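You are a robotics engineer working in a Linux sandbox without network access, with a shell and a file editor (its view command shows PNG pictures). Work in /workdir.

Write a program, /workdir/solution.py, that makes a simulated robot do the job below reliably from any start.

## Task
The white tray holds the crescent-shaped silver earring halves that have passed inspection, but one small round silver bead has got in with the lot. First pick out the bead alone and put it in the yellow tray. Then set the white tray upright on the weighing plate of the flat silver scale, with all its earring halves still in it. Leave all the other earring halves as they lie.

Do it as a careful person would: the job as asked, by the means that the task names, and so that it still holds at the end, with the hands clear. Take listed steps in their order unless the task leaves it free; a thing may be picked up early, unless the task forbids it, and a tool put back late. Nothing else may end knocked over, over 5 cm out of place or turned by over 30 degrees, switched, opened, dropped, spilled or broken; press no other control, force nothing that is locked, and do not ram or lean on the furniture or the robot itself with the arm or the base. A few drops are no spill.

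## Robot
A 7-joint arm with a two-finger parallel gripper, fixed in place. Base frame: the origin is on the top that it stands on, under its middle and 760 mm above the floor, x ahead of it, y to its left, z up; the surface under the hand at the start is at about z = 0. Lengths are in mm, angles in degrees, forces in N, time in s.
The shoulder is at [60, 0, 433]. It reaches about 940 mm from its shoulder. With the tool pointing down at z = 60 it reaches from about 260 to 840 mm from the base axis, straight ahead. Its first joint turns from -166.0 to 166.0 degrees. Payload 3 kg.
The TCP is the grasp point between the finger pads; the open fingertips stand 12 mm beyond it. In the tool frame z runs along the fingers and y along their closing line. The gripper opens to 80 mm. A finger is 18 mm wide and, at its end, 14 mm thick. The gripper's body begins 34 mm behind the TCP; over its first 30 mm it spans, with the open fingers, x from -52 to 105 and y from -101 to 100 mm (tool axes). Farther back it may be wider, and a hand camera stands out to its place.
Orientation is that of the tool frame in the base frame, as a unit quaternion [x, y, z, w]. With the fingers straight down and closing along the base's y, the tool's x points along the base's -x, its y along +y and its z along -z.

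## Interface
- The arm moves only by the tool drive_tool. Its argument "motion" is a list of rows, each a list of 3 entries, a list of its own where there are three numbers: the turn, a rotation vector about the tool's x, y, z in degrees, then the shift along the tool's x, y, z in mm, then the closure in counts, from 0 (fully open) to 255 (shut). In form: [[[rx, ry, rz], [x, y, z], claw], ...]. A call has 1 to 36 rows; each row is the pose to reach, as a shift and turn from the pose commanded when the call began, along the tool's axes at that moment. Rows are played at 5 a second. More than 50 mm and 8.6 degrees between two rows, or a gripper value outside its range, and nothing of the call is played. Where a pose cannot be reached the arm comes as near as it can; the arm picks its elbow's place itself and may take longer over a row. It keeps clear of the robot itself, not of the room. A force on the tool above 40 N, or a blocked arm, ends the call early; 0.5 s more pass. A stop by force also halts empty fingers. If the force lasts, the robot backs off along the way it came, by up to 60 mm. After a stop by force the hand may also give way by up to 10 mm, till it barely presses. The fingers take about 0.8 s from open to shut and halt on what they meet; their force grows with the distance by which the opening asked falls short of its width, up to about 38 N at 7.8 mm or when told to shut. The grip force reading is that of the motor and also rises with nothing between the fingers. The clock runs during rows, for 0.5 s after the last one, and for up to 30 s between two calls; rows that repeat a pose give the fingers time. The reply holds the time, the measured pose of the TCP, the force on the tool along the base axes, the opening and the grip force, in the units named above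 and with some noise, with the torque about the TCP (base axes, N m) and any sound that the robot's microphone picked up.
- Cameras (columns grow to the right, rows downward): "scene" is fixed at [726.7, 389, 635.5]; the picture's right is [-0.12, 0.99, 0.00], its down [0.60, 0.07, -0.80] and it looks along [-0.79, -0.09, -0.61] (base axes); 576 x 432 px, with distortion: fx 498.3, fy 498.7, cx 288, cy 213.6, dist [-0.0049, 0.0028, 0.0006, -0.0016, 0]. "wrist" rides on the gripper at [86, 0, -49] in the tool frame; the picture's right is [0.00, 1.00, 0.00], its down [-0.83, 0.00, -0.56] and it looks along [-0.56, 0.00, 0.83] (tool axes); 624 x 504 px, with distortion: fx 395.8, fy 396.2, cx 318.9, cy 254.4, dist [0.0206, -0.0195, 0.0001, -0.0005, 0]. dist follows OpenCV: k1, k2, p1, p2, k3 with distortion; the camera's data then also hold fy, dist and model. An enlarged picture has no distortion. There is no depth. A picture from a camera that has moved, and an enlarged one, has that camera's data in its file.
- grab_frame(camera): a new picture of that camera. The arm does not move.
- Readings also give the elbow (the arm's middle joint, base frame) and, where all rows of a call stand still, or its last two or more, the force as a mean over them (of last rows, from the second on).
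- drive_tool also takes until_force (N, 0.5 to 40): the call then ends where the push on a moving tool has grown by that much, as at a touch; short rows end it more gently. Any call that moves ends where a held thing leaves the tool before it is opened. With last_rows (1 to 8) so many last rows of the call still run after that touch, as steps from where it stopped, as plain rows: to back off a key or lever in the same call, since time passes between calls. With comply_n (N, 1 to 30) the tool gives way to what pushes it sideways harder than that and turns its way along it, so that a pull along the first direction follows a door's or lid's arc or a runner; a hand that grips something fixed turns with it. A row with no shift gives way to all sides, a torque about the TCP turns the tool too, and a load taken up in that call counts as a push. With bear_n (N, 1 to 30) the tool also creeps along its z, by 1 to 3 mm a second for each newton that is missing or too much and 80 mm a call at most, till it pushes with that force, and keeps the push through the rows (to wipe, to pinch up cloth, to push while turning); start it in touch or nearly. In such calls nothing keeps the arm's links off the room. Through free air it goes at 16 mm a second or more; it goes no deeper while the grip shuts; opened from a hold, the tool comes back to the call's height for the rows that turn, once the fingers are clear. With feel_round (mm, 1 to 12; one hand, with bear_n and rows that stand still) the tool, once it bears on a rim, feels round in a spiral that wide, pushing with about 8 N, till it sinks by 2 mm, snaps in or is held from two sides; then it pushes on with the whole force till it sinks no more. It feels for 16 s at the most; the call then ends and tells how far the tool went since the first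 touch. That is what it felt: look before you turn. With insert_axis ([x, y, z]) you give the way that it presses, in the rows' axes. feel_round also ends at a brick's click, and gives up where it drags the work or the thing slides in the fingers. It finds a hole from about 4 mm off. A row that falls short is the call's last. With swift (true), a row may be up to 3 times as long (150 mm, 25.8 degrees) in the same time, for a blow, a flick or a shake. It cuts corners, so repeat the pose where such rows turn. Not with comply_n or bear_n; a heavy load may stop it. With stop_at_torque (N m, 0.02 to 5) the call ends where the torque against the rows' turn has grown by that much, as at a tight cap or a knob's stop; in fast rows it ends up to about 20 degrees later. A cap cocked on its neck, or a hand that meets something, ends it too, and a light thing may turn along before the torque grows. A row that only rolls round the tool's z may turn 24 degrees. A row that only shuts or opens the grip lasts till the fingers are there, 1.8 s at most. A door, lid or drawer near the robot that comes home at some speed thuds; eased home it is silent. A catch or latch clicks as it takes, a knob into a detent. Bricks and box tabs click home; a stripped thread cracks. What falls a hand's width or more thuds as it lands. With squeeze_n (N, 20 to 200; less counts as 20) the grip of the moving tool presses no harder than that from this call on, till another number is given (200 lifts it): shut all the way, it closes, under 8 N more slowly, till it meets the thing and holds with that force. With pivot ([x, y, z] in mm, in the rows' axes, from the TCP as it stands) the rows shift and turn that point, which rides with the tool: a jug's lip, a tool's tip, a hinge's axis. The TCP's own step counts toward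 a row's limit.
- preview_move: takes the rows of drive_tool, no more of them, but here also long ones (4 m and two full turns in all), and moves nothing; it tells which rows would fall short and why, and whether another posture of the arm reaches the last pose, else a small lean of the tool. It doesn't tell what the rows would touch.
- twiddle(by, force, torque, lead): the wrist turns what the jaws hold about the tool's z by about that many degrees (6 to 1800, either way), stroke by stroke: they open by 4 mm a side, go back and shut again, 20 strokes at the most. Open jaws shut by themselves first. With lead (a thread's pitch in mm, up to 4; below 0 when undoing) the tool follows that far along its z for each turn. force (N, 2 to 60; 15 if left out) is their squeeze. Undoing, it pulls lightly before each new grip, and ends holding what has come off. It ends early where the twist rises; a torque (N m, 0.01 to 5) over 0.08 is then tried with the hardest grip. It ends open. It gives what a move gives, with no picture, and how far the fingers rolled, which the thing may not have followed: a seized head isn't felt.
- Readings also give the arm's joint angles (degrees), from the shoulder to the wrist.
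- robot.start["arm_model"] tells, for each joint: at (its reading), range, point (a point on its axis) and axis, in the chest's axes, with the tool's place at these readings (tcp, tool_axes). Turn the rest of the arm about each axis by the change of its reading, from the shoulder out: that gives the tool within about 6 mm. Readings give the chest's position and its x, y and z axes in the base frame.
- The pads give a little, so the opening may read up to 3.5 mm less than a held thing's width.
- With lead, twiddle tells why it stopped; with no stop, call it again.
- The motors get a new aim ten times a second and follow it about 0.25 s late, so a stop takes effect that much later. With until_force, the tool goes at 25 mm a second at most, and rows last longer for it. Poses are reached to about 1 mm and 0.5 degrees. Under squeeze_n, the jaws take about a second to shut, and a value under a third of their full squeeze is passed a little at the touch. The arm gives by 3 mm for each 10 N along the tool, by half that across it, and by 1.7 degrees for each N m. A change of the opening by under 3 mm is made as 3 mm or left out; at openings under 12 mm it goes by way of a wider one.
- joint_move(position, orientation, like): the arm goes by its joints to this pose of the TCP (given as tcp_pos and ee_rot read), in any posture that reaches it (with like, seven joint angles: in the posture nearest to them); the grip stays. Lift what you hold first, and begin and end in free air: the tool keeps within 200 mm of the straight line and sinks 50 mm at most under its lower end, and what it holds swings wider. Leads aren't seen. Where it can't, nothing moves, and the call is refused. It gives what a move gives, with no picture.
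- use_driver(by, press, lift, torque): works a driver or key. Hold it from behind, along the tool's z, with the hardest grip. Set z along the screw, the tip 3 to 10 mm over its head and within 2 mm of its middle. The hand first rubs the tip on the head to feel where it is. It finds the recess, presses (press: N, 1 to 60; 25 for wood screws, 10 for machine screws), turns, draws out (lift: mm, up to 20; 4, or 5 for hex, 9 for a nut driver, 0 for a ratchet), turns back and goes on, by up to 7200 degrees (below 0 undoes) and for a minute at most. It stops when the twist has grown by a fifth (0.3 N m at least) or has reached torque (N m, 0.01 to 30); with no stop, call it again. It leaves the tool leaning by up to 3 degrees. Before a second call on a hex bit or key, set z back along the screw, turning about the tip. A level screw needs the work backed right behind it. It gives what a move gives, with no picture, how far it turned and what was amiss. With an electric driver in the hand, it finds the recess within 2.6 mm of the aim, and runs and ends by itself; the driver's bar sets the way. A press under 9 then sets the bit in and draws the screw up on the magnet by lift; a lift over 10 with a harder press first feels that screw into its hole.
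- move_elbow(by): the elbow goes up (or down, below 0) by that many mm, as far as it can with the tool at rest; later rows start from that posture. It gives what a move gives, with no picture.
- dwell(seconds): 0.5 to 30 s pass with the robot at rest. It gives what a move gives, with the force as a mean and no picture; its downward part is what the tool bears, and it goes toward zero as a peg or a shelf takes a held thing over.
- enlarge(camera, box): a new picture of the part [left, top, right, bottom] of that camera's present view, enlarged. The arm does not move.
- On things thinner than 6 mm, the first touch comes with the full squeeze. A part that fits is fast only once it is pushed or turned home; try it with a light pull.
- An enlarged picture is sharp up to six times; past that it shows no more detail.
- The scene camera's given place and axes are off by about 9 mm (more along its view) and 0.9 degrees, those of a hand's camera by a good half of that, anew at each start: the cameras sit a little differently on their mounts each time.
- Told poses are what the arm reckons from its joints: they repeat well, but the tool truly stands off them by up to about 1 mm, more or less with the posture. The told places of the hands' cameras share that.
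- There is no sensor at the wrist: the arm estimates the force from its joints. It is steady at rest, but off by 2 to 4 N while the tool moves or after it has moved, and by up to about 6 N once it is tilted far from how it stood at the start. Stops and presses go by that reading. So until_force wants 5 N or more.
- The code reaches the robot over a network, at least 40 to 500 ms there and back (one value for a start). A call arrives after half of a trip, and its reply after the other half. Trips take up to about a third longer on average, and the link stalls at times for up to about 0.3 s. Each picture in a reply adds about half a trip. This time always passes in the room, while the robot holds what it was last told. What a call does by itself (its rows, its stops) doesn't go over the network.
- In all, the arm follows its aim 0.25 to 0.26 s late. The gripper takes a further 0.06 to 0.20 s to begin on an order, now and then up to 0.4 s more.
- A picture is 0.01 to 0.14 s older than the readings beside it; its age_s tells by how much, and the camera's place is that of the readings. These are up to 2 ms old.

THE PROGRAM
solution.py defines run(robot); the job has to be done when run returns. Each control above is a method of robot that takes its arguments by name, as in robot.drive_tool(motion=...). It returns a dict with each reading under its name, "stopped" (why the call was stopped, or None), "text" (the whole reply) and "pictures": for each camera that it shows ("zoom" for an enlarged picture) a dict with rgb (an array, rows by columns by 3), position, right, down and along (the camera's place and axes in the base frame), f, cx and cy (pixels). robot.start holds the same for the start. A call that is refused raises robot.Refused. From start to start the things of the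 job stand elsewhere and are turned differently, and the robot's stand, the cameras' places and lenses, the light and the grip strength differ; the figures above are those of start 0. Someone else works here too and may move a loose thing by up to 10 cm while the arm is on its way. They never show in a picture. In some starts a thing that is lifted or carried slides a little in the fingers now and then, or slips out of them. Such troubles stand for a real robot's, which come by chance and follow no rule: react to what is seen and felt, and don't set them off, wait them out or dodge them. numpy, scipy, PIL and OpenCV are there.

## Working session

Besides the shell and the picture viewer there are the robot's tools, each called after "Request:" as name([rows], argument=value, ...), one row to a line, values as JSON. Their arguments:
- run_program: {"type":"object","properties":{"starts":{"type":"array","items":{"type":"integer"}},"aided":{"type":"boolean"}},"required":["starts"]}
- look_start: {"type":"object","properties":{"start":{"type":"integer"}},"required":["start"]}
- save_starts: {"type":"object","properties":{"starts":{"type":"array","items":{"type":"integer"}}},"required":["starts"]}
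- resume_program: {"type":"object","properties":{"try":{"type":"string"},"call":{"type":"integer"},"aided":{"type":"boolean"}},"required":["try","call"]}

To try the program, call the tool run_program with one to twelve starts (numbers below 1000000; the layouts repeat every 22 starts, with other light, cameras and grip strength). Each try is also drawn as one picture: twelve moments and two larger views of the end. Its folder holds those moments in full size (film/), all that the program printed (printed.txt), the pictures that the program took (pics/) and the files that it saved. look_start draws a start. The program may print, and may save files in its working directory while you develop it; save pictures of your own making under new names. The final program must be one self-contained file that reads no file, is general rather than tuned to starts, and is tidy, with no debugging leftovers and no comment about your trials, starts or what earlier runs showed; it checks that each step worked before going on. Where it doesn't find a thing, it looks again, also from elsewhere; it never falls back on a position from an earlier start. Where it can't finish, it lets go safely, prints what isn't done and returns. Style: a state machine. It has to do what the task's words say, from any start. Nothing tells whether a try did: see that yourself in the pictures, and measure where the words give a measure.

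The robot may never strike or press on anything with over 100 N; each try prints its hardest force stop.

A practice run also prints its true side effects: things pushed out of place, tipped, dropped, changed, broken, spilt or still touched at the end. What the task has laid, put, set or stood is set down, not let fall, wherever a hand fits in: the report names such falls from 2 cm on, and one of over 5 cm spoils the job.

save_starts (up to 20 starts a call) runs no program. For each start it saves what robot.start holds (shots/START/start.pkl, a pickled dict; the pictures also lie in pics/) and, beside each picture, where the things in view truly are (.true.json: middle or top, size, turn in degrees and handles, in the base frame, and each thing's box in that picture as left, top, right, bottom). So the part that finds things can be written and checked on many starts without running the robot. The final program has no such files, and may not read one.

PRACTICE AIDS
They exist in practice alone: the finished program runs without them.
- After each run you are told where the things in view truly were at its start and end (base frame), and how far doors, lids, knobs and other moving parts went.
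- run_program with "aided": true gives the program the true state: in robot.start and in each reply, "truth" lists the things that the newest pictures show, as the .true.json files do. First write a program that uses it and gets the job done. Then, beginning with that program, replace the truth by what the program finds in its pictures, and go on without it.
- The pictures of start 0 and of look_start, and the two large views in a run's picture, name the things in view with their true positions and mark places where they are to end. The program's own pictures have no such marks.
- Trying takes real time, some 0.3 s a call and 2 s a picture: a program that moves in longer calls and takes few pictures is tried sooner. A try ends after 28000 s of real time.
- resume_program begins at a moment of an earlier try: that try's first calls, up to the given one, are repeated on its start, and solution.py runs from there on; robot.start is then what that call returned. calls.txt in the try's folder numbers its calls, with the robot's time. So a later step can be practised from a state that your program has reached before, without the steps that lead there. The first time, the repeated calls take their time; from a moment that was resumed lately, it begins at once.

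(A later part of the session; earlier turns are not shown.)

Request:
run_program(starts=[1,2,3,6,7,8,9,10,11,12,23,26], aided=true)

```text
start 1: the program ran to its end; ended at 68 s after 60 calls; force stops 0; side effects: none; picture: runs/006_start1/film.png
truly, at the start (base frame, mm): silver bead middle [62.0, 318.0, 9.0], turned 90.0 degrees; bent parts tray middle [68.0, 484.0, 10.0], turned -85.0 degrees; good parts tray middle [65.0, 315.0, 10.0], turned 93.0 degrees; bench scale pan top [247.0, 384.0, 18.0], turned 92.0 degrees; recast drawer middle [105.0, 742.0, 178.0], slid to 0.0 (shut 0.0, open 105.0); samples drawer middle [105.0, 742.0, 126.0], slid to 0.0 (shut 0.0, open 105.0); bent drawer middle [200.0, 742.0, 178.0], slid to 0.0 (shut 0.0, open 105.0); silver bead middle [216.0, 709.0, 121.0], turned 90.0 degrees; parts shovel middle [179.0, 579.0, 7.0], turned 22.0 degrees; magnifying glass middle [-55.0, 520.0, 9.0], turned 105.0 degrees; set-aside earring half middle [39.0, 346.0, 5.0], turned -50.0 degrees; beads drawer middle [200.0, 742.0, 126.0], slid to 0.0 (shut 0.0, open 105.0); gold drawer middle [105.0, 742.0, 74.0], slid to 0.0 (shut 0.0, open 105.0); small parts chest middle [200.0, 746.0, 108.0], turned 0.0 degrees; black drawer middle [200.0, 742.0, 74.0], slid to 0.0 (shut 0.0, open 105.0); rose drawer middle [295.0, 742.0, 178.0], slid to 0.0 (shut 0.0, open 105.0)
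truly, at the end (base frame, mm): silver bead middle [68.0, 483.0, 9.0], turned 88.0 degrees; bent parts tray middle [68.0, 484.0, 10.0], turned -85.0 degrees; good parts tray middle [247.0, 383.0, 28.0], turned 2.0 degrees; bench scale pan top [247.0, 384.0, 18.0], turned 92.0 degrees; set-aside earring half middle [279.0, 409.0, 23.0], turned -141.0 degrees; set-aside earring half middle [210.0, 369.0, 23.0], turned -1.0 degrees; set-aside earring half middle [207.0, 392.0, 23.0], turned 69.0 degrees; set-aside earring half middle [219.0, 413.0, 23.0], turned 149.0 degrees; bench scale middle [265.0, 385.0, 9.0], turned 92.0 degrees; bench scale tare button middle [349.0, 443.0, 19.0], slid to -0.0 (shut 0.0, open 2.0); tweezers leaf middle [302.0, 269.0, 4.0], turned to -0.0 degrees (shut 0.0, open 6.0); steel tweezers middle [293.0, 264.0, 4.0], turned 168.0 degrees; steel weighing dish middle [325.0, 530.0, 15.0], turned 90.0 degrees; parts shovel middle [179.0, 579.0, 7.0], turned 22.0 degrees; bent drawer middle [200.0, 742.0, 178.0], slid to 0.0 (shut 0.0, open 105.0); rejected broken earring half middle [311.0, 124.0, 1.0], turned -170.0 degrees
truly, parts that move: recast drawer slides from 0 (shut) to 105 (open) mm: 0 at the start, 0 to 0 on the way, 0 at the end; samples drawer slides from 0 (shut) to 105 (open) mm: 0 at the start, 0 to 0 on the way, 0 at the end; bent drawer slides from 0 (shut) to 105 (open) mm: 0 at the start, 0 to 0 on the way, 0 at the end; beads drawer slides from 0 (shut) to 105 (open) mm: 0 at the start, 0 to 0 on the way, 0 at the end; gold drawer slides from 0 (shut) to 105 (open) mm: 0 at the start, 0 to 0 on the way, 0 at the end; black drawer slides from 0 (shut) to 105 (open) mm: 0 at the start, 0 to 0 on the way, 0 at the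 end; rose drawer slides from 0 (shut) to 105 (open) mm: 0 at the start, 0 to 0 on the way, 0 at the end; tweezers leaf turns from 0 (shut) to 6 (open) degrees: -0 at the start, -0 to -0 on the way, -0 at the end

start 2: the program ran to its end; ended at 59 s after 60 calls; force stops 0; side effects: none; picture: runs/006_start2/film.png
truly, at the start (base frame, mm): silver bead middle [304.0, 216.0, 9.0], turned 45.0 degrees; bent parts tray middle [411.0, 310.0, 10.0], turned -130.0 degrees; good parts tray middle [304.0, 212.0, 10.0], turned 48.0 degrees; bench scale pan top [482.0, 132.0, 18.0], turned 47.0 degrees; recast drawer middle [635.0, 486.0, 178.0], slid to 0.0 (shut 0.0, open 105.0); bent drawer middle [702.0, 419.0, 178.0], slid to 0.0 (shut 0.0, open 105.0); samples drawer middle [635.0, 486.0, 126.0], slid to 0.0 (shut 0.0, open 105.0); beads drawer middle [702.0, 419.0, 126.0], slid to 0.0 (shut 0.0, open 105.0); parts shovel middle [572.0, 318.0, 7.0], turned -23.0 degrees; rose drawer middle [769.0, 351.0, 178.0], slid to 0.0 (shut 0.0, open 105.0); small parts chest middle [704.0, 421.0, 108.0], turned -45.0 degrees; gold drawer middle [635.0, 486.0, 74.0], slid to 0.0 (shut 0.0, open 105.0); black drawer middle [702.0, 419.0, 74.0], slid to 0.0 (shut 0.0, open 105.0); rings drawer middle [769.0, 351.0, 126.0], slid to 0.0 (shut 0.0, open 105.0); magnifying glass middle [364.0, 442.0, 9.0], turned 60.0 degrees; bench scale middle [495.0, 120.0, 9.0], turned 47.0 degrees
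truly, at the end (base frame, mm): silver bead middle [412.0, 311.0, 9.0], turned 44.0 degrees; bent parts tray middle [411.0, 310.0, 10.0], turned -130.0 degrees; good parts tray middle [481.0, 132.0, 28.0], turned -43.0 degrees; bench scale pan top [482.0, 132.0, 18.0], turned 47.0 degrees; set-aside earring half middle [522.0, 128.0, 23.0], turned 175.0 degrees; set-aside earring half middle [444.0, 147.0, 23.0], turned -46.0 degrees; set-aside earring half middle [458.0, 166.0, 23.0], turned 24.0 degrees; set-aside earring half middle [482.0, 172.0, 23.0], turned 105.0 degrees; bench scale middle [495.0, 120.0, 9.0], turned 47.0 degrees; bench scale tare button middle [595.0, 102.0, 19.0], slid to -0.0 (shut 0.0, open 2.0); tweezers leaf middle [439.0, 12.0, 4.0], turned to -0.0 degrees (shut 0.0, open 6.0); steel tweezers middle [430.0, 15.0, 4.0], turned 123.0 degrees; steel weighing dish middle [640.0, 180.0, 15.0], turned 45.0 degrees; parts shovel middle [572.0, 318.0, 7.0], turned -23.0 degrees; bent drawer middle [702.0, 419.0, 178.0], slid to 0.0 (shut 0.0, open 105.0); rose drawer middle [769.0, 351.0, 178.0], slid to 0.0 (shut 0.0, open 105.0)
truly, parts that move: recast drawer slides from 0 (shut) to 105 (open) mm: 0 at the start, 0 to 0 on the way, 0 at the end; bent drawer slides from 0 (shut) to 105 (open) mm: 0 at the start, 0 to 0 on the way, 0 at the end; samples drawer slides from 0 (shut) to 105 (open) mm: 0 at the start, 0 to 0 on the way, 0 at the end; beads drawer slides from 0 (shut) to 105 (open) mm: 0 at the start, 0 to 0 on the way, 0 at the end; rose drawer slides from 0 (shut) to 105 (open) mm: 0 at the start, 0 to 0 on the way, 0 at the end; gold drawer slides from 0 (shut) to 105 (open) mm: 0 at the start, 0 to 0 on the way, 0 at the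 end; black drawer slides from 0 (shut) to 105 (open) mm: 0 at the start, 0 to 0 on the way, 0 at the end; rings drawer slides from 0 (shut) to 105 (open) mm: 0 at the start, 0 to 0 on the way, 0 at the end

start 3: the program ran to its end; ended at 70 s after 60 calls; force stops 0; side effects: group half was pushed out of place; group half was pushed out of place; group half was pushed out of place; picture: runs/006_start3/film.png
truly, at the start (base frame, mm): silver bead middle [269.0, 181.0, 9.0], turned 45.0 degrees; bent parts tray middle [410.0, 321.0, 10.0], turned 46.0 degrees; good parts tray middle [269.0, 177.0, 10.0], turned 48.0 degrees; bench scale pan top [446.0, 97.0, 18.0], turned 47.0 degrees; set-aside earring half middle [272.0, 218.0, 5.0], turned -95.0 degrees; magnifying glass middle [329.0, 407.0, 9.0], turned 60.0 degrees; recast drawer middle [599.0, 451.0, 178.0], slid to 0.0 (shut 0.0, open 105.0); broken parts tray middle [195.0, 251.0, 10.0], turned 41.0 degrees; samples drawer middle [599.0, 451.0, 126.0], slid to 0.0 (shut 0.0, open 105.0); set-aside earring half middle [253.0, 140.0, 5.0], turned 45.0 degrees; parts shovel middle [536.0, 283.0, 7.0], turned -23.0 degrees; bent drawer middle [666.0, 383.0, 178.0], slid to 0.0 (shut 0.0, open 105.0); lid middle [484.0, 548.0, 51.0], turned 49.0 degrees; gold drawer middle [599.0, 451.0, 74.0], slid to 0.0 (shut 0.0, open 105.0); beads drawer middle [666.0, 383.0, 126.0], slid to 0.0 (shut 0.0, open 105.0); bench scale middle [460.0, 85.0, 9.0], turned 47.0 degrees
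truly, at the end (base frame, mm): silver bead middle [411.0, 321.0, 9.0], turned 45.0 degrees; bent parts tray middle [410.0, 321.0, 10.0], turned 46.0 degrees; good parts tray middle [446.0, 97.0, 28.0], turned -43.0 degrees; bench scale pan top [446.0, 97.0, 18.0], turned 47.0 degrees; set-aside earring half middle [418.0, 122.0, 23.0], turned -27.0 degrees; set-aside earring half middle [431.0, 147.0, 23.0], turned -113.0 degrees; bench scale middle [460.0, 85.0, 9.0], turned 47.0 degrees; bench scale tare button middle [560.0, 66.0, 19.0], slid to -0.0 (shut 0.0, open 2.0); tweezers leaf middle [404.0, -23.0, 4.0], turned to -0.0 degrees (shut 0.0, open 6.0); steel tweezers middle [394.0, -20.0, 4.0], turned 123.0 degrees; steel weighing dish middle [605.0, 145.0, 15.0], turned 45.0 degrees; parts shovel middle [536.0, 283.0, 7.0], turned -23.0 degrees; set-aside earring half middle [238.0, 221.0, 1.0], turned 117.0 degrees; set-aside earring half middle [225.0, 210.0, 1.0], turned -106.0 degrees; bent drawer middle [666.0, 383.0, 178.0], slid to 0.0 (shut 0.0, open 105.0); broken parts tray middle [195.0, 251.0, 10.0], turned 41.0 degrees
truly, parts that move: recast drawer slides from 0 (shut) to 105 (open) mm: 0 at the start, 0 to 0 on the way, 0 at the end; samples drawer slides from 0 (shut) to 105 (open) mm: 0 at the start, 0 to 0 on the way, 0 at the end; bent drawer slides from 0 (shut) to 105 (open) mm: 0 at the start, 0 to 0 on the way, 0 at the end; gold drawer slides from 0 (shut) to 105 (open) mm: 0 at the start, 0 to 0 on the way, 0 at the end; beads drawer slides from 0 (shut) to 105 (open) mm: 0 at the start, 0 to 0 on the way, 0 at the end; tweezers leaf turns from 0 (shut) to 6 (open) degrees: -0 at the start, -0 to -0 on the way, -0 at the end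; bench scale tare button slides from 0 (shut) to 2 (open) mm: -0 at the start, -0 to -0 on the way, -0 at the end

start 6: the program ran to its end; ended at 54 s after 54 calls; force stops 0; side effects: group half was pushed out of place; picture: runs/006_start6/film.png
truly, at the start (base frame, mm): silver bead middle [304.0, 216.0, 9.0], turned 45.0 degrees; bent parts tray middle [389.0, 304.0, 10.0], turned 43.0 degrees; good parts tray middle [304.0, 212.0, 10.0], turned 48.0 degrees; bench scale pan top [482.0, 132.0, 18.0], turned 47.0 degrees; bench scale middle [495.0, 120.0, 9.0], turned 47.0 degrees; bench scale tare button middle [595.0, 102.0, 19.0], slid to -0.0 (shut 0.0, open 2.0); tweezers leaf middle [439.0, 12.0, 4.0], turned to -0.0 degrees (shut 0.0, open 6.0); steel tweezers middle [430.0, 15.0, 4.0], turned 123.0 degrees; steel weighing dish middle [640.0, 180.0, 15.0], turned 45.0 degrees; set-aside earring half middle [289.0, 175.0, 5.0], turned 45.0 degrees; set-aside earring half middle [270.0, 189.0, 5.0], turned 115.0 degrees; parts shovel middle [572.0, 318.0, 7.0], turned -23.0 degrees; rose drawer middle [769.0, 351.0, 178.0], slid to 0.0 (shut 0.0, open 105.0); bent drawer middle [702.0, 419.0, 178.0], slid to 0.0 (shut 0.0, open 105.0); broken parts tray middle [230.0, 286.0, 10.0], turned 41.0 degrees; rings drawer middle [769.0, 351.0, 126.0], slid to 0.0 (shut 0.0, open 105.0)
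truly, at the end (base frame, mm): silver bead middle [389.0, 304.0, 9.0], turned 45.0 degrees; bent parts tray middle [389.0, 304.0, 10.0], turned 43.0 degrees; good parts tray middle [340.0, 201.0, 21.0], turned 32.0 degrees; bench scale pan top [482.0, 132.0, 18.0], turned 47.0 degrees; set-aside earring half middle [317.0, 168.0, 9.0], turned -152.0 degrees; set-aside earring half middle [353.0, 238.0, 22.0], turned -110.0 degrees; set-aside earring half middle [298.0, 187.0, 9.0], turned 99.0 degrees; set-aside earring half middle [298.0, 208.0, 11.0], turned 177.0 degrees; bench scale middle [495.0, 120.0, 9.0], turned 47.0 degrees; tweezers leaf middle [439.0, 12.0, 4.0], turned to -0.0 degrees (shut 0.0, open 6.0); steel tweezers middle [430.0, 15.0, 4.0], turned 123.0 degrees; broken parts tray middle [230.0, 286.0, 10.0], turned 41.0 degrees; bench scale tare button middle [595.0, 102.0, 19.0], slid to -0.0 (shut 0.0, open 2.0); parts shovel middle [572.0, 318.0, 7.0], turned -23.0 degrees; steel weighing dish middle [640.0, 180.0, 15.0], turned 45.0 degrees; magnifying glass middle [364.0, 442.0, 9.0], turned 60.0 degrees
truly, parts that move: bench scale tare button slides from 0 (shut) to 2 (open) mm: -0 at the start, -0 to -0 on the way, -0 at the end; tweezers leaf turns from 0 (shut) to 6 (open) degrees: -0 at the start, -0 to -0 on the way, -0 at the end; rose drawer slides from 0 (shut) to 105 (open) mm: 0 at the start, 0 to 0 on the way, 0 at the end; bent drawer slides from 0 (shut) to 105 (open) mm: 0 at the start, 0 to 0 on the way, 0 at the end; rings drawer slides from 0 (shut) to 105 (open) mm: 0 at the start, 0 to 0 on the way, 0 at the end; recast drawer slides from 0 (shut) to 105 (open) mm: 0 at the start, 0 to 0 on the way, 0 at the end

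start 7: the program ran to its end; ended at 113 s after 94 calls; force stops 0; side effects: none; picture: runs/006_start7/film.png
truly, at the start (base frame, mm): silver bead middle [269.0, 181.0, 9.0], turned 45.0 degrees; bent parts tray middle [354.0, 269.0, 10.0], turned 43.0 degrees; good parts tray middle [269.0, 177.0, 10.0], turned 48.0 degrees; bench scale pan top [446.0, 97.0, 18.0], turned 47.0 degrees; recast drawer middle [599.0, 451.0, 178.0], slid to 0.0 (shut 0.0, open 105.0); sample earring half middle [568.0, 443.0, 117.0], turned -135.0 degrees; bent drawer middle [666.0, 383.0, 178.0], slid to 0.0 (shut 0.0, open 105.0); bent earring half middle [669.0, 364.0, 169.0], turned -104.0 degrees; samples drawer middle [599.0, 451.0, 126.0], slid to 0.0 (shut 0.0, open 105.0); beads drawer middle [666.0, 383.0, 126.0], slid to 0.0 (shut 0.0, open 105.0); gold drawer middle [599.0, 451.0, 74.0], slid to 0.0 (shut 0.0, open 105.0); small parts chest middle [669.0, 386.0, 108.0], turned -45.0 degrees; rose drawer middle [734.0, 316.0, 178.0], slid to 0.0 (shut 0.0, open 105.0); parts shovel middle [536.0, 283.0, 7.0], turned -23.0 degrees; black drawer middle [666.0, 383.0, 74.0], slid to 0.0 (shut 0.0, open 105.0); rings drawer middle [734.0, 316.0, 126.0], slid to 0.0 (shut 0.0, open 105.0)
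truly, at the end (base frame, mm): silver bead middle [457.0, 67.0, 27.0], turned -46.0 degrees; bent parts tray middle [354.0, 269.0, 10.0], turned 43.0 degrees; good parts tray middle [446.0, 97.0, 28.0], turned -43.0 degrees; bench scale pan top [446.0, 97.0, 18.0], turned 47.0 degrees; set-aside earring half middle [486.0, 92.0, 23.0], turned 173.0 degrees; set-aside earring half middle [408.0, 113.0, 23.0], turned -46.0 degrees; set-aside earring half middle [423.0, 132.0, 23.0], turned 24.0 degrees; set-aside earring half middle [447.0, 137.0, 23.0], turned 104.0 degrees; bench scale middle [460.0, 85.0, 9.0], turned 47.0 degrees; bench scale tare button middle [560.0, 66.0, 19.0], slid to -0.0 (shut 0.0, open 2.0); tweezers leaf middle [404.0, -23.0, 4.0], turned to -0.0 degrees (shut 0.0, open 6.0); steel tweezers middle [394.0, -20.0, 4.0], turned 123.0 degrees; steel weighing dish middle [605.0, 145.0, 15.0], turned 45.0 degrees; parts shovel middle [536.0, 283.0, 7.0], turned -23.0 degrees; rejected broken earring half middle [329.0, -116.0, 1.0], turned -115.0 degrees; rejected broken earring half middle [318.0, -118.0, 1.0], turned 175.0 degrees
truly, parts that move: recast drawer slides from 0 (shut) to 105 (open) mm: 0 at the start, 0 to 0 on the way, 0 at the end; bent drawer slides from 0 (shut) to 105 (open) mm: 0 at the start, 0 to 0 on the way, 0 at the end; samples drawer slides from 0 (shut) to 105 (open) mm: 0 at the start, 0 to 0 on the way, 0 at the end; beads drawer slides from 0 (shut) to 105 (open) mm: 0 at the start, 0 to 0 on the way, 0 at the end; gold drawer slides from 0 (shut) to 105 (open) mm: 0 at the start, 0 to 0 on the way, 0 at the end; rose drawer slides from 0 (shut) to 105 (open) mm: 0 at the start, 0 to 0 on the way, 0 at the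 end; black drawer slides from 0 (shut) to 105 (open) mm: 0 at the start, 0 to 0 on the way, 0 at the end; rings drawer slides from 0 (shut) to 105 (open) mm: 0 at the start, 0 to 0 on the way, 0 at the end

start 8: the program ran to its end; ended at 71 s after 60 calls; force stops 0; side effects: none; picture: runs/006_start8/film.png
truly, at the start (base frame, mm): silver bead middle [304.0, 216.0, 9.0], turned 45.0 degrees; bent parts tray middle [389.0, 304.0, 10.0], turned 43.0 degrees; good parts tray middle [304.0, 212.0, 10.0], turned 48.0 degrees; bench scale pan top [482.0, 132.0, 18.0], turned 47.0 degrees; bench scale tare button middle [595.0, 102.0, 19.0], slid to -0.0 (shut 0.0, open 2.0); tweezers leaf middle [439.0, 12.0, 4.0], turned to -0.0 degrees (shut 0.0, open 6.0); bench scale middle [495.0, 120.0, 9.0], turned 47.0 degrees; steel tweezers middle [430.0, 15.0, 4.0], turned 123.0 degrees; steel weighing dish middle [640.0, 180.0, 15.0], turned 45.0 degrees; parts shovel middle [572.0, 318.0, 7.0], turned -23.0 degrees; set-aside earring half middle [308.0, 253.0, 5.0], turned -95.0 degrees; rings drawer middle [769.0, 351.0, 126.0], slid to 0.0 (shut 0.0, open 105.0)
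truly, at the end (base frame, mm): silver bead middle [390.0, 306.0, 9.0], turned 44.0 degrees; bent parts tray middle [389.0, 304.0, 10.0], turned 43.0 degrees; good parts tray middle [482.0, 132.0, 28.0], turned -43.0 degrees; bench scale pan top [482.0, 132.0, 18.0], turned 47.0 degrees; set-aside earring half middle [445.0, 148.0, 23.0], turned -46.0 degrees; set-aside earring half middle [522.0, 128.0, 23.0], turned 174.0 degrees; set-aside earring half middle [459.0, 167.0, 23.0], turned 24.0 degrees; set-aside earring half middle [483.0, 172.0, 23.0], turned 104.0 degrees; bench scale middle [495.0, 120.0, 9.0], turned 47.0 degrees; bench scale tare button middle [595.0, 102.0, 19.0], slid to -0.0 (shut 0.0, open 2.0); tweezers leaf middle [439.0, 12.0, 4.0], turned to -0.0 degrees (shut 0.0, open 6.0); steel tweezers middle [430.0, 15.0, 4.0], turned 123.0 degrees; steel weighing dish middle [640.0, 180.0, 15.0], turned 45.0 degrees; parts shovel middle [572.0, 318.0, 7.0], turned -23.0 degrees; broken parts tray middle [230.0, 286.0, 10.0], turned 41.0 degrees; small parts chest middle [704.0, 421.0, 108.0], turned -45.0 degrees
truly, parts that move: bench scale tare button slides from 0 (shut) to 2 (open) mm: -0 at the start, -0 to -0 on the way, -0 at the end; tweezers leaf turns from 0 (shut) to 6 (open) degrees: -0 at the start, -0 to -0 on the way, -0 at the end; rings drawer slides from 0 (shut) to 105 (open) mm: 0 at the start, 0 to 0 on the way, 0 at the end; recast drawer slides from 0 (shut) to 105 (open) mm: 0 at the start, 0 to 0 on the way, 0 at the end; plated drawer slides from 0 (shut) to 105 (open) mm: 0 at the start, 0 to 0 on the way, 0 at the end; returns drawer slides from 0 (shut) to 105 (open) mm: 0 at the start, 0 to 0 on the way, 0 at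 the end

start 9: the program ran to its end; ended at 66 s after 60 calls; force stops 0; side effects: none; picture: runs/006_start9/film.png
truly, at the start (base frame, mm): silver bead middle [269.0, 181.0, 9.0], turned 45.0 degrees; bent parts tray middle [354.0, 269.0, 10.0], turned 43.0 degrees; good parts tray middle [269.0, 177.0, 10.0], turned 48.0 degrees; bench scale pan top [446.0, 97.0, 18.0], turned 47.0 degrees; bench scale tare button middle [560.0, 66.0, 19.0], slid to -0.0 (shut 0.0, open 2.0); bench scale middle [460.0, 85.0, 9.0], turned 47.0 degrees; steel weighing dish middle [605.0, 145.0, 15.0], turned 45.0 degrees; tweezers leaf middle [404.0, -23.0, 4.0], turned to -0.0 degrees (shut 0.0, open 6.0); steel tweezers middle [394.0, -20.0, 4.0], turned 123.0 degrees; parts shovel middle [536.0, 283.0, 7.0], turned -23.0 degrees; rose drawer middle [734.0, 316.0, 178.0], slid to 0.0 (shut 0.0, open 105.0); rings drawer middle [734.0, 316.0, 126.0], slid to 0.0 (shut 0.0, open 105.0); bent drawer middle [666.0, 383.0, 178.0], slid to 0.0 (shut 0.0, open 105.0); seconds drawer middle [734.0, 316.0, 74.0], slid to 0.0 (shut 0.0, open 105.0); set-aside earring half middle [253.0, 140.0, 5.0], turned 45.0 degrees; beads drawer middle [666.0, 383.0, 126.0], slid to 0.0 (shut 0.0, open 105.0)
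truly, at the end (base frame, mm): silver bead middle [355.0, 268.0, 9.0], turned 41.0 degrees; bent parts tray middle [354.0, 269.0, 10.0], turned 43.0 degrees; good parts tray middle [446.0, 96.0, 28.0], turned -43.0 degrees; bench scale pan top [446.0, 97.0, 18.0], turned 47.0 degrees; set-aside earring half middle [410.0, 112.0, 23.0], turned -46.0 degrees; set-aside earring half middle [487.0, 92.0, 23.0], turned 174.0 degrees; set-aside earring half middle [424.0, 131.0, 23.0], turned 24.0 degrees; set-aside earring half middle [447.0, 137.0, 23.0], turned 104.0 degrees; bench scale middle [460.0, 85.0, 9.0], turned 47.0 degrees; bench scale tare button middle [560.0, 66.0, 19.0], slid to -0.0 (shut 0.0, open 2.0); tweezers leaf middle [404.0, -23.0, 4.0], turned to -0.0 degrees (shut 0.0, open 6.0); steel tweezers middle [394.0, -20.0, 4.0], turned 123.0 degrees; steel weighing dish middle [605.0, 145.0, 15.0], turned 45.0 degrees; parts shovel middle [536.0, 283.0, 7.0], turned -23.0 degrees; bent drawer middle [666.0, 383.0, 178.0], slid to 0.0 (shut 0.0, open 105.0); rose drawer middle [734.0, 316.0, 178.0], slid to 0.0 (shut 0.0, open 105.0)
truly, parts that move: bench scale tare button slides from 0 (shut) to 2 (open) mm: -0 at the start, -0 to -0 on the way, -0 at the end; tweezers leaf turns from 0 (shut) to 6 (open) degrees: -0 at the start, -0 to -0 on the way, -0 at the end; rose drawer slides from 0 (shut) to 105 (open) mm: 0 at the start, 0 to 0 on the way, 0 at the end; rings drawer slides from 0 (shut) to 105 (open) mm: 0 at the start, 0 to 0 on the way, 0 at the end; bent drawer slides from 0 (shut) to 105 (open) mm: 0 at the start, 0 to 0 on the way, 0 at the end; seconds drawer slides from 0 (shut) to 105 (open) mm: 0 at the start, 0 to 0 on the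 way, 0 at the end; beads drawer slides from 0 (shut) to 105 (open) mm: 0 at the start, 0 to 0 on the way, 0 at the end; samples drawer slides from 0 (shut) to 105 (open) mm: 0 at the start, 0 to 0 on the way, 0 at the end

start 10: the program ran to its end; ended at 64 s after 60 calls; force stops 0; side effects: group half was pushed out of place; picture: runs/006_start10/film.png
truly, at the start (base frame, mm): silver bead middle [304.0, 216.0, 9.0], turned 45.0 degrees; bent parts tray middle [389.0, 304.0, 10.0], turned 43.0 degrees; good parts tray middle [304.0, 212.0, 10.0], turned 48.0 degrees; bench scale pan top [482.0, 132.0, 18.0], turned 47.0 degrees; magnifying glass middle [364.0, 442.0, 9.0], turned 60.0 degrees; broken parts tray middle [230.0, 286.0, 10.0], turned 41.0 degrees; set-aside earring half middle [308.0, 253.0, 5.0], turned -95.0 degrees; lid middle [520.0, 583.0, 51.0], turned 49.0 degrees; recast drawer middle [634.0, 486.0, 178.0], slid to 0.0 (shut 0.0, open 105.0); set-aside earring half middle [263.0, 213.0, 5.0], turned -165.0 degrees; packing box middle [520.0, 583.0, 26.0], turned 49.0 degrees; samples drawer middle [634.0, 486.0, 126.0], slid to 0.0 (shut 0.0, open 105.0); set-aside earring half middle [270.0, 189.0, 5.0], turned 115.0 degrees; set-aside earring half middle [289.0, 175.0, 5.0], turned 45.0 degrees; gold drawer middle [634.0, 486.0, 74.0], slid to 0.0 (shut 0.0, open 105.0)
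truly, at the end (base frame, mm): silver bead middle [390.0, 304.0, 9.0], turned 45.0 degrees; bent parts tray middle [389.0, 304.0, 10.0], turned 43.0 degrees; good parts tray middle [482.0, 131.0, 28.0], turned -43.0 degrees; bench scale pan top [482.0, 132.0, 18.0], turned 47.0 degrees; set-aside earring half middle [449.0, 153.0, 23.0], turned -46.0 degrees; set-aside earring half middle [476.0, 166.0, 23.0], turned 117.0 degrees; set-aside earring half middle [471.0, 177.0, 23.0], turned 42.0 degrees; bench scale middle [495.0, 120.0, 9.0], turned 47.0 degrees; bench scale tare button middle [595.0, 102.0, 19.0], slid to -0.0 (shut 0.0, open 2.0); tweezers leaf middle [439.0, 12.0, 4.0], turned to -0.0 degrees (shut 0.0, open 6.0); steel tweezers middle [430.0, 15.0, 4.0], turned 123.0 degrees; steel weighing dish middle [640.0, 180.0, 15.0], turned 45.0 degrees; parts shovel middle [572.0, 318.0, 7.0], turned -23.0 degrees; set-aside earring half middle [283.0, 257.0, 1.0], turned 26.0 degrees; bent drawer middle [702.0, 419.0, 178.0], slid to 0.0 (shut 0.0, open 105.0); rose drawer middle [769.0, 352.0, 178.0], slid to 0.0 (shut 0.0, open 105.0)
truly, parts that move: recast drawer slides from 0 (shut) to 105 (open) mm: 0 at the start, 0 to 0 on the way, 0 at the end; samples drawer slides from 0 (shut) to 105 (open) mm: 0 at the start, 0 to 0 on the way, 0 at the end; gold drawer slides from 0 (shut) to 105 (open) mm: 0 at the start, 0 to 0 on the way, 0 at the end; tweezers leaf turns from 0 (shut) to 6 (open) degrees: -0 at the start, -0 to -0 on the way, -0 at the end; bench scale tare button slides from 0 (shut) to 2 (open) mm: -0 at the start, -0 to -0 on the way, -0 at the end; plated drawer slides from 0 (shut) to 105 (open) mm: 0 at the start, 0 to 0 on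 the way, 0 at the end; rose drawer slides from 0 (shut) to 105 (open) mm: 0 at the start, 0 to 0 on the way, 0 at the end; rings drawer slides from 0 (shut) to 105 (open) mm: 0 at the start, 0 to 0 on the way, 0 at the end

start 11: the program ran to its end; ended at 81 s after 60 calls; force stops 0; side effects: none; picture: runs/006_start11/film.png
truly, at the start (base frame, mm): silver bead middle [269.0, 181.0, 9.0], turned 45.0 degrees; bent parts tray middle [354.0, 269.0, 10.0], turned 43.0 degrees; good parts tray middle [269.0, 177.0, 10.0], turned 48.0 degrees; bench scale pan top [446.0, 97.0, 18.0], turned 47.0 degrees; broken parts tray middle [195.0, 251.0, 10.0], turned 41.0 degrees; magnifying glass middle [329.0, 407.0, 9.0], turned 60.0 degrees; set-aside earring half middle [272.0, 218.0, 5.0], turned -95.0 degrees; set-aside earring half middle [228.0, 177.0, 5.0], turned -165.0 degrees; set-aside earring half middle [234.0, 154.0, 5.0], turned 115.0 degrees; set-aside earring half middle [253.0, 140.0, 5.0], turned 45.0 degrees; recast drawer middle [599.0, 451.0, 178.0], slid to 0.0 (shut 0.0, open 105.0); samples drawer middle [599.0, 451.0, 126.0], slid to 0.0 (shut 0.0, open 105.0); lid middle [484.0, 548.0, 51.0], turned 49.0 degrees; parts shovel middle [536.0, 283.0, 7.0], turned -23.0 degrees; bent drawer middle [666.0, 383.0, 178.0], slid to 0.0 (shut 0.0, open 105.0); packing box middle [484.0, 548.0, 26.0], turned 49.0 degrees
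truly, at the end (base frame, mm): silver bead middle [354.0, 270.0, 9.0], turned 46.0 degrees; bent parts tray middle [354.0, 269.0, 10.0], turned 43.0 degrees; good parts tray middle [445.0, 98.0, 28.0], turned -43.0 degrees; bench scale pan top [446.0, 97.0, 18.0], turned 47.0 degrees; set-aside earring half middle [487.0, 94.0, 23.0], turned 174.0 degrees; set-aside earring half middle [409.0, 114.0, 23.0], turned -46.0 degrees; set-aside earring half middle [423.0, 133.0, 23.0], turned 24.0 degrees; set-aside earring half middle [447.0, 138.0, 23.0], turned 104.0 degrees; bench scale middle [460.0, 85.0, 9.0], turned 47.0 degrees; bench scale tare button middle [560.0, 66.0, 19.0], slid to -0.0 (shut 0.0, open 2.0); tweezers leaf middle [404.0, -23.0, 4.0], turned to -0.0 degrees (shut 0.0, open 6.0); steel tweezers middle [394.0, -20.0, 4.0], turned 123.0 degrees; steel weighing dish middle [605.0, 145.0, 15.0], turned 45.0 degrees; parts shovel middle [536.0, 283.0, 7.0], turned -23.0 degrees; rejected broken earring half middle [329.0, -116.0, 1.0], turned -115.0 degrees; rejected broken earring half middle [318.0, -118.0, 1.0], turned 175.0 degrees
truly, parts that move: recast drawer slides from 0 (shut) to 105 (open) mm: 0 at the start, 0 to 0 on the way, 0 at the end; samples drawer slides from 0 (shut) to 105 (open) mm: 0 at the start, 0 to 0 on the way, 0 at the end; bent drawer slides from 0 (shut) to 105 (open) mm: 0 at the start, 0 to 0 on the way, 0 at the end; tweezers leaf turns from 0 (shut) to 6 (open) degrees: -0 at the start, -0 to -0 on the way, -0 at the end; bench scale tare button slides from 0 (shut) to 2 (open) mm: -0 at the start, -0 to -0 on the way, -0 at the end; gold drawer slides from 0 (shut) to 105 (open) mm: 0 at the start, 0 to 0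 on the way, 0 at the end

start 12: the program ran to its end; ended at 89 s after 60 calls; force stops 0; side effects: group half was pushed out of place; group half was pushed out of place; picture: runs/006_start12/film.png
truly, at the start (base frame, mm): silver bead middle [304.0, 216.0, 9.0], turned 45.0 degrees; bent parts tray middle [389.0, 304.0, 10.0], turned 43.0 degrees; good parts tray middle [304.0, 212.0, 10.0], turned 48.0 degrees; bench scale pan top [482.0, 132.0, 18.0], turned 47.0 degrees; broken parts tray middle [230.0, 286.0, 10.0], turned 41.0 degrees; magnifying glass middle [364.0, 442.0, 9.0], turned 60.0 degrees; set-aside earring half middle [308.0, 253.0, 5.0], turned -95.0 degrees; set-aside earring half middle [270.0, 189.0, 5.0], turned 115.0 degrees; set-aside earring half middle [289.0, 175.0, 5.0], turned 45.0 degrees
truly, at the end (base frame, mm): silver bead middle [389.0, 304.0, 9.0], turned 43.0 degrees; bent parts tray middle [389.0, 304.0, 10.0], turned 43.0 degrees; good parts tray middle [479.0, 135.0, 28.0], turned -43.0 degrees; bench scale pan top [482.0, 132.0, 18.0], turned 47.0 degrees; set-aside earring half middle [520.0, 141.0, 23.0], turned 174.0 degrees; set-aside earring half middle [442.0, 160.0, 23.0], turned -46.0 degrees; set-aside earring half middle [466.0, 188.0, 24.0], turned -134.0 degrees; set-aside earring half middle [467.0, 188.0, 24.0], turned 56.0 degrees; bench scale middle [495.0, 120.0, 9.0], turned 47.0 degrees; bench scale tare button middle [595.0, 102.0, 19.0], slid to -0.0 (shut 0.0, open 2.0); tweezers leaf middle [439.0, 12.0, 4.0], turned to -0.0 degrees (shut 0.0, open 6.0); steel tweezers middle [430.0, 15.0, 4.0], turned 123.0 degrees; steel weighing dish middle [640.0, 180.0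, 15.0], turned 45.0 degrees; parts shovel middle [572.0, 318.0, 7.0], turned -23.0 degrees; bent drawer middle [702.0, 419.0, 178.0], slid to 0.0 (shut 0.0, open 105.0); rose drawer middle [769.0, 351.0, 178.0], slid to 0.0 (shut 0.0, open 105.0)
truly, parts that move: tweezers leaf turns from 0 (shut) to 6 (open) degrees: -0 at the start, -0 to -0 on the way, -0 at the end; bench scale tare button slides from 0 (shut) to 2 (open) mm: -0 at the start, -0 to -0 on the way, -0 at the end; recast drawer slides from 0 (shut) to 105 (open) mm: 0 at the start, 0 to 0 on the way, 0 at the end; samples drawer slides from 0 (shut) to 105 (open) mm: 0 at the start, 0 to 0 on the way, 0 at the end; gold drawer slides from 0 (shut) to 105 (open) mm: 0 at the start, 0 to 0 on the way, 0 at the end; rose drawer slides from 0 (shut) to 105 (open) mm: 0 at the start, 0 to 0 on the way, 0 at the end; rings drawer slides from 0 (shut) to 105 (open) mm: 0 at the start, 0 to 0 on the way, 0 at the end; plated drawer slides from 0 (shut) to 105 (open) mm: 0 at the start, 0 to 0 on the way, 0 at the end

start 23: the program ran to its end; ended at 66 s after 91 calls; force stops 0; side effects: none; picture: runs/006_start23/film.png
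truly, at the start (base frame, mm): silver bead middle [62.0, 318.0, 9.0], turned 90.0 degrees; bent parts tray middle [68.0, 484.0, 10.0], turned -85.0 degrees; good parts tray middle [65.0, 315.0, 10.0], turned 93.0 degrees; bench scale pan top [247.0, 384.0, 18.0], turned 92.0 degrees; broken parts tray middle [-40.0, 315.0, 10.0], turned 86.0 degrees; set-aside earring half middle [38.0, 346.0, 5.0], turned -50.0 degrees; set-aside earring half middle [57.0, 275.0, 5.0], turned 160.0 degrees; set-aside earring half middle [80.0, 278.0, 5.0], turned 90.0 degrees; magnifying glass middle [-55.0, 520.0, 9.0], turned 105.0 degrees
truly, at the end (base frame, mm): silver bead middle [62.0, 318.0, 9.0], turned 90.0 degrees; bent parts tray middle [68.0, 484.0, 10.0], turned -85.0 degrees; good parts tray middle [65.0, 315.0, 10.0], turned 93.0 degrees; bench scale pan top [247.0, 384.0, 18.0], turned 92.0 degrees; broken parts tray middle [-40.0, 315.0, 10.0], turned 86.0 degrees; set-aside earring half middle [38.0, 346.0, 5.0], turned -50.0 degrees; set-aside earring half middle [36.0, 287.0, 5.0], turned -120.0 degrees; magnifying glass middle [-55.0, 520.0, 9.0], turned 105.0 degrees; bench scale middle [265.0, 385.0, 9.0], turned 92.0 degrees; parts shovel middle [179.0, 579.0, 7.0], turned 22.0 degrees; tweezers leaf middle [301.0, 269.0, 4.0], turned to -0.0 degrees (shut 0.0, open 6.0); steel tweezers middle [293.0, 264.0, 4.0], turned 168.0 degrees; lid middle [-45.0, 730.0, 51.0], turned 94.0 degrees; bench scale tare button middle [349.0, 443.0, 19.0], slid to -0.0 (shut 0.0, open 2.0); packing box middle [-45.0, 730.0, 26.0], turned 94.0 degrees; steel weighing dish middle [325.0, 530.0, 15.0], turned 90.0 degrees
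truly, parts that move: recast drawer slides from 0 (shut) to 105 (open) mm: 0 at the start, 0 to 0 on the way, 0 at the end; tweezers leaf turns from 0 (shut) to 6 (open) degrees: -0 at the start, -0 to -0 on the way, -0 at the end; bench scale tare button slides from 0 (shut) to 2 (open) mm: -0 at the start, -0 to -0 on the way, -0 at the end

start 26: the program ran to its end; ended at 63 s after 60 calls; force stops 0; side effects: none; picture: runs/006_start26/film.png
truly, at the start (base frame, mm): silver bead middle [181.0, -198.0, 9.0], turned -45.0 degrees; bent parts tray middle [273.0, -314.0, 10.0], turned 143.0 degrees; good parts tray middle [177.0, -198.0, 10.0], turned -42.0 degrees; bench scale pan top [97.0, -376.0, 18.0], turned -43.0 degrees; magnifying glass middle [407.0, -258.0, 9.0], turned -30.0 degrees; lid middle [548.0, -413.0, 51.0], turned -41.0 degrees; samples drawer middle [451.0, -528.0, 126.0], slid to 0.0 (shut 0.0, open 105.0); broken parts tray middle [251.0, -124.0, 10.0], turned -49.0 degrees; packing box middle [548.0, -413.0, 26.0], turned -41.0 degrees; gold drawer middle [451.0, -528.0, 74.0], slid to 0.0 (shut 0.0, open 105.0); parts shovel middle [283.0, -466.0, 7.0], turned -113.0 degrees; plated drawer middle [451.0, -528.0, 22.0], slid to 0.0 (shut 0.0, open 105.0); small parts chest middle [386.0, -598.0, 108.0], turned -135.0 degrees; bench scale middle [85.0, -389.0, 9.0], turned -43.0 degrees
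truly, at the end (base frame, mm): silver bead middle [273.0, -314.0, 9.0], turned -42.0 degrees; bent parts tray middle [273.0, -314.0, 10.0], turned 143.0 degrees; good parts tray middle [97.0, -376.0, 28.0], turned -133.0 degrees; bench scale pan top [97.0, -376.0, 18.0], turned -43.0 degrees; set-aside earring half middle [113.0, -340.0, 23.0], turned -136.0 degrees; set-aside earring half middle [93.0, -417.0, 23.0], turned 84.0 degrees; set-aside earring half middle [132.0, -354.0, 23.0], turned -66.0 degrees; set-aside earring half middle [138.0, -378.0, 23.0], turned 14.0 degrees; bench scale middle [85.0, -389.0, 9.0], turned -43.0 degrees; bench scale tare button middle [67.0, -489.0, 19.0], slid to -0.0 (shut 0.0, open 2.0); tweezers leaf middle [-23.0, -333.0, 4.0], turned to -0.0 degrees (shut 0.0, open 6.0); steel tweezers middle [-20.0, -323.0, 4.0], turned 33.0 degrees; steel weighing dish middle [145.0, -534.0, 15.0], turned -45.0 degrees; parts shovel middle [283.0, -466.0, 7.0], turned -113.0 degrees; broken parts tray middle [251.0, -124.0, 10.0], turned -49.0 degrees; small parts chest middle [386.0, -598.0, 108.0], turned -135.0 degrees
truly, parts that move: samples drawer slides from 0 (shut) to 105 (open) mm: 0 at the start, 0 to 0 on the way, 0 at the end; gold drawer slides from 0 (shut) to 105 (open) mm: 0 at the start, 0 to 0 on the way, 0 at the end; plated drawer slides from 0 (shut) to 105 (open) mm: 0 at the start, 0 to 0 on the way, 0 at the end; bench scale tare button slides from 0 (shut) to 2 (open) mm: -0 at the start, -0 to -0 on the way, -0 at the end; tweezers leaf turns from 0 (shut) to 6 (open) degrees: -0 at the start, -0 to -0 on the way, -0 at the end; recast drawer slides from 0 (shut) to 105 (open) mm: 0 at the start, 0 to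 0 on the way, 0 at the end; bent drawer slides from 0 (shut) to 105 (open) mm: 0 at the start, 0 to 0 on the way, 0 at the end; beads drawer slides from 0 (shut) to 105 (open) mm: 0 at the start, 0 to 0 on the way, 0 at the end
```

```bash
cd /workdir; cat > dev/lg.sh <<'E'
grep -v "^    {" /workdir/runs/$1/dbg.txt | sed -e "s/'silver bead'/B/; s/'good parts tray'/W/; s/, ('bent parts tray.*//; s/\.0\([],]\)/\1/g; s/the force on the tool changed.*/FORCE/; s/  */ /g" | cut -c1-${2:-175}
E
for s in 3 6 10 12; do echo == $s; sh dev/lg.sh 006_start$s | sed -n '/TRUTH wallhover/,/TRUTH traydown/p' | tail -n +3; done
```

```text
== 3
46.4 go [298. 150.9 50. ] 48.0 -> [298.4, 151.5, 49.6] 48.0 [35, 35, -3, 165, -6, -20, -191] F [1.4, 1, -0.9] w 16.1 0.1 None
48.7 go [298. 150.9 17.5] 48.0 -> [298.1, 150.9, 17.9] 48.0 [35, 43, -4, 161, -6, -24, -190] F [2, -0.6, 0.8] w 16.1 0.0 None
51.3 grip 0 [298.2, 150.9, 18.1] F [2, -0.6, 1] w 2.4 24.7 None
TRUTH wallshut [(B, [411, 321, 9], 45, 0), (W, [269, 176, 10], 48, 0)
53.8 go [298. 150.9 51. ] 48.0 -> [297.8, 150.7, 50.8] 48.0 [35, 35, -4, 166, -7, -21, -190] F [1.3, 0.5, -0.3] w 2.4 24.1 None
TRUTH traylifted [(B, [411, 321, 9], 45, 0), (W, [269, 176, 42], 48, 1)
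59.1 go [419.4 68.5 51. ] -43.0 -> [419.4, 68.2, 51.1] -42.8 [11, 34, 3, 153, 16, -7, -139] F [1.1, -0.6, 0.4] w 2.4 23.7 None
TRUTH trayover [(B, [411, 321, 9], 45, 0), (W, [445, 98, 40], -43, 1)
61.8 go [419.4 68.5 30. ] -43.0 -> [419.8, 68, 39] -43.4 [10, 37, 4, 152, 15, -9, -139] F [0.9, -0.5, 0.2] w 2.4 23.6 stopped in row 7: FORCE
TRUTH traydown [(B, [411, 321, 9], 45, 0), (W, [446, 97, 28], -43, 0)
== 6
41.9 go [333. 185.9 50. ] 48.0 -> [332.7, 186.2, 49.8] 47.8 [41, 35, -15, 156, -40, -13, -160] F [-0.4, -0.8, 0.3] w 16.0 0.2 None
44.1 go [333. 185.9 17.5] 48.0 -> [333.5, 185.6, 17.6] 48.2 [43, 43, -16, 152, -38, -17, -160] F [-1.8, -0.9, -1.5] w 16.0 0.0 None
46.1 grip 0 [333.5, 185.6, 17.7] F [-1.5, -0.8, -1.1] w 2.2 39.3 None
TRUTH wallshut [(B, [389, 304, 9], 45, 0), (W, [305, 211, 10], 48, 0)
48.3 go [333. 185.9 51. ] 48.0 -> [333, 185.7, 51.4] 48.2 [40, 35, -14, 156, -41, -13, -159] F [-2.5, 2.1, -3.2] w 2.0 39.1 None
TRUTH traylifted [(B, [389, 304, 9], 45, 0), (W, [304, 212, 36], 48, 1)
50.4 go [455.4 103.5 51. ] -43.0 -> [370.7, 160.6, 51.1] 19.7 [30, 34, -10, 154, -33, -9, -145] F [-1.8, 2.3, 0.4] w 0.0 30.0 stopped in row 6: the held thing left the tool; t
TRUTH trayover [(B, [389, 304, 9], 45, 0), (W, [340, 201, 21], 32, 10)
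52.4 grip 16 [370.8, 160.4, 51.2] F [-1.6, 2.1, 0.5] w 16.0 0.1 None
53.4 go [370.8 160.4 81.2] 19.9 -> [370.6, 160.1, 80.9] 19.9 [25, 27, -6, 157, -35, -5, -145] F [-1.8, 1.5, -0.4] w 16.0 0.1 None
TRUTH lost [(B, [389, 304, 9], 45, 0), (W, [340, 201, 21], 32, 10)
== 10
42.8 go [333. 185.9 50. ] 48.0 -> [333.3, 185.9, 50.2] 47.8 [35, 34, -2, 158, -5, -12, -190] F [-0.5, -0.2, 0.1] w 16.0 0.0 None
45.0 go [333. 185.9 17.5] 48.0 -> [332.3, 186.8, 17.3] 48.3 [36, 41, -2, 155, -6, -16, -189] F [-0.9, 0.3, 0.2] w 16.0 0.0 None
46.7 grip 0 [332.3, 186.8, 17.4] F [-0.8, 0.4, 0.4] w 2.4 25.7 None
TRUTH wallshut [(B, [390, 304, 9], 45, 0), (W, [303, 213, 10], 48, 0)
48.9 go [333. 185.9 51. ] 48.0 -> [333.5, 185.9, 51.1] 47.9 [35, 34, -2, 159, -7, -12, -188] F [-0.5, -0.3, -1] w 2.2 26.4 None
TRUTH traylifted [(B, [390, 304, 9], 45, 0), (W, [305, 212, 40], 48, 1)
54.0 go [455.4 103.5 51. ] -43.0 -> [454.9, 103, 50.6] -43.1 [19, 36, 1, 146, 27, -1, -144] F [-1.8, 1.5, -0.5] w 2.2 26.1 None
TRUTH trayover [(B, [390, 304, 9], 45, 0), (W, [481, 131, 40], -43, 0)
56.3 go [455.4 103.5 30. ] -43.0 -> [455.5, 103.5, 39.1] -42.9 [19, 38, 1, 144, 26, -2, -143] F [-1.9, 0.1, 0.9] w 2.2 25.9 stopped in row 6: FORCE
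TRUTH traydown [(B, [390, 304, 9], 45, 0), (W, [482, 131, 28], -43, 0)
== 12
59.7 go [333. 185.9 50. ] 48.0 -> [333.2, 185.1, 49.4] 48.0 [33, 34, 1, 159, 2, -13, -196] F [-0.5, -0.2, -0.4] w 16.0 0.1 None
62.3 go [333. 185.9 17.5] 48.0 -> [333.3, 185.9, 17.8] 48.0 [37, 41, -4, 155, -8, -16, -186] F [0.8, -0.1, 0.5] w 16.0 0.0 None
65.1 grip 0 [333.3, 185.8, 17.9] F [0.9, -0.3, 0.5] w 2.7 21.9 None
TRUTH wallshut [(B, [389, 304, 9], 43, 0), (W, [305, 212, 10], 48, 0)
68.1 go [333. 185.9 51. ] 48.0 -> [332.9, 185.6, 51.3] 48.0 [36, 34, -4, 158, -10, -12, -186] F [0.5, 0.7, -1] w 2.7 22.1 None
TRUTH traylifted [(B, [389, 304, 9], 43, 0), (W, [304, 212, 43], 48, 0)
74.6 go [455.4 103.5 51. ] -43.0 -> [455, 103.7, 51] -43.1 [18, 35, 2, 146, 25, -1, -143] F [-0.3, 2, 3.5] w 1.9 22.1 None
TRUTH trayover [(B, [389, 304, 9], 43, 0), (W, [479, 134, 33], -43, 5)
77.9 go [455.4 103.5 30. ] -43.0 -> [456.1, 102.3, 45.6] -43.4 [20, 36, 0, 145, 25, -1, -142] F [0.2, 0.1, 0.4] w 1.9 21.9 stopped in row 4: FORCE
TRUTH traydown [(B, [389, 304, 9], 43, 0), (W, [479, 133, 28], -43, 0)
```

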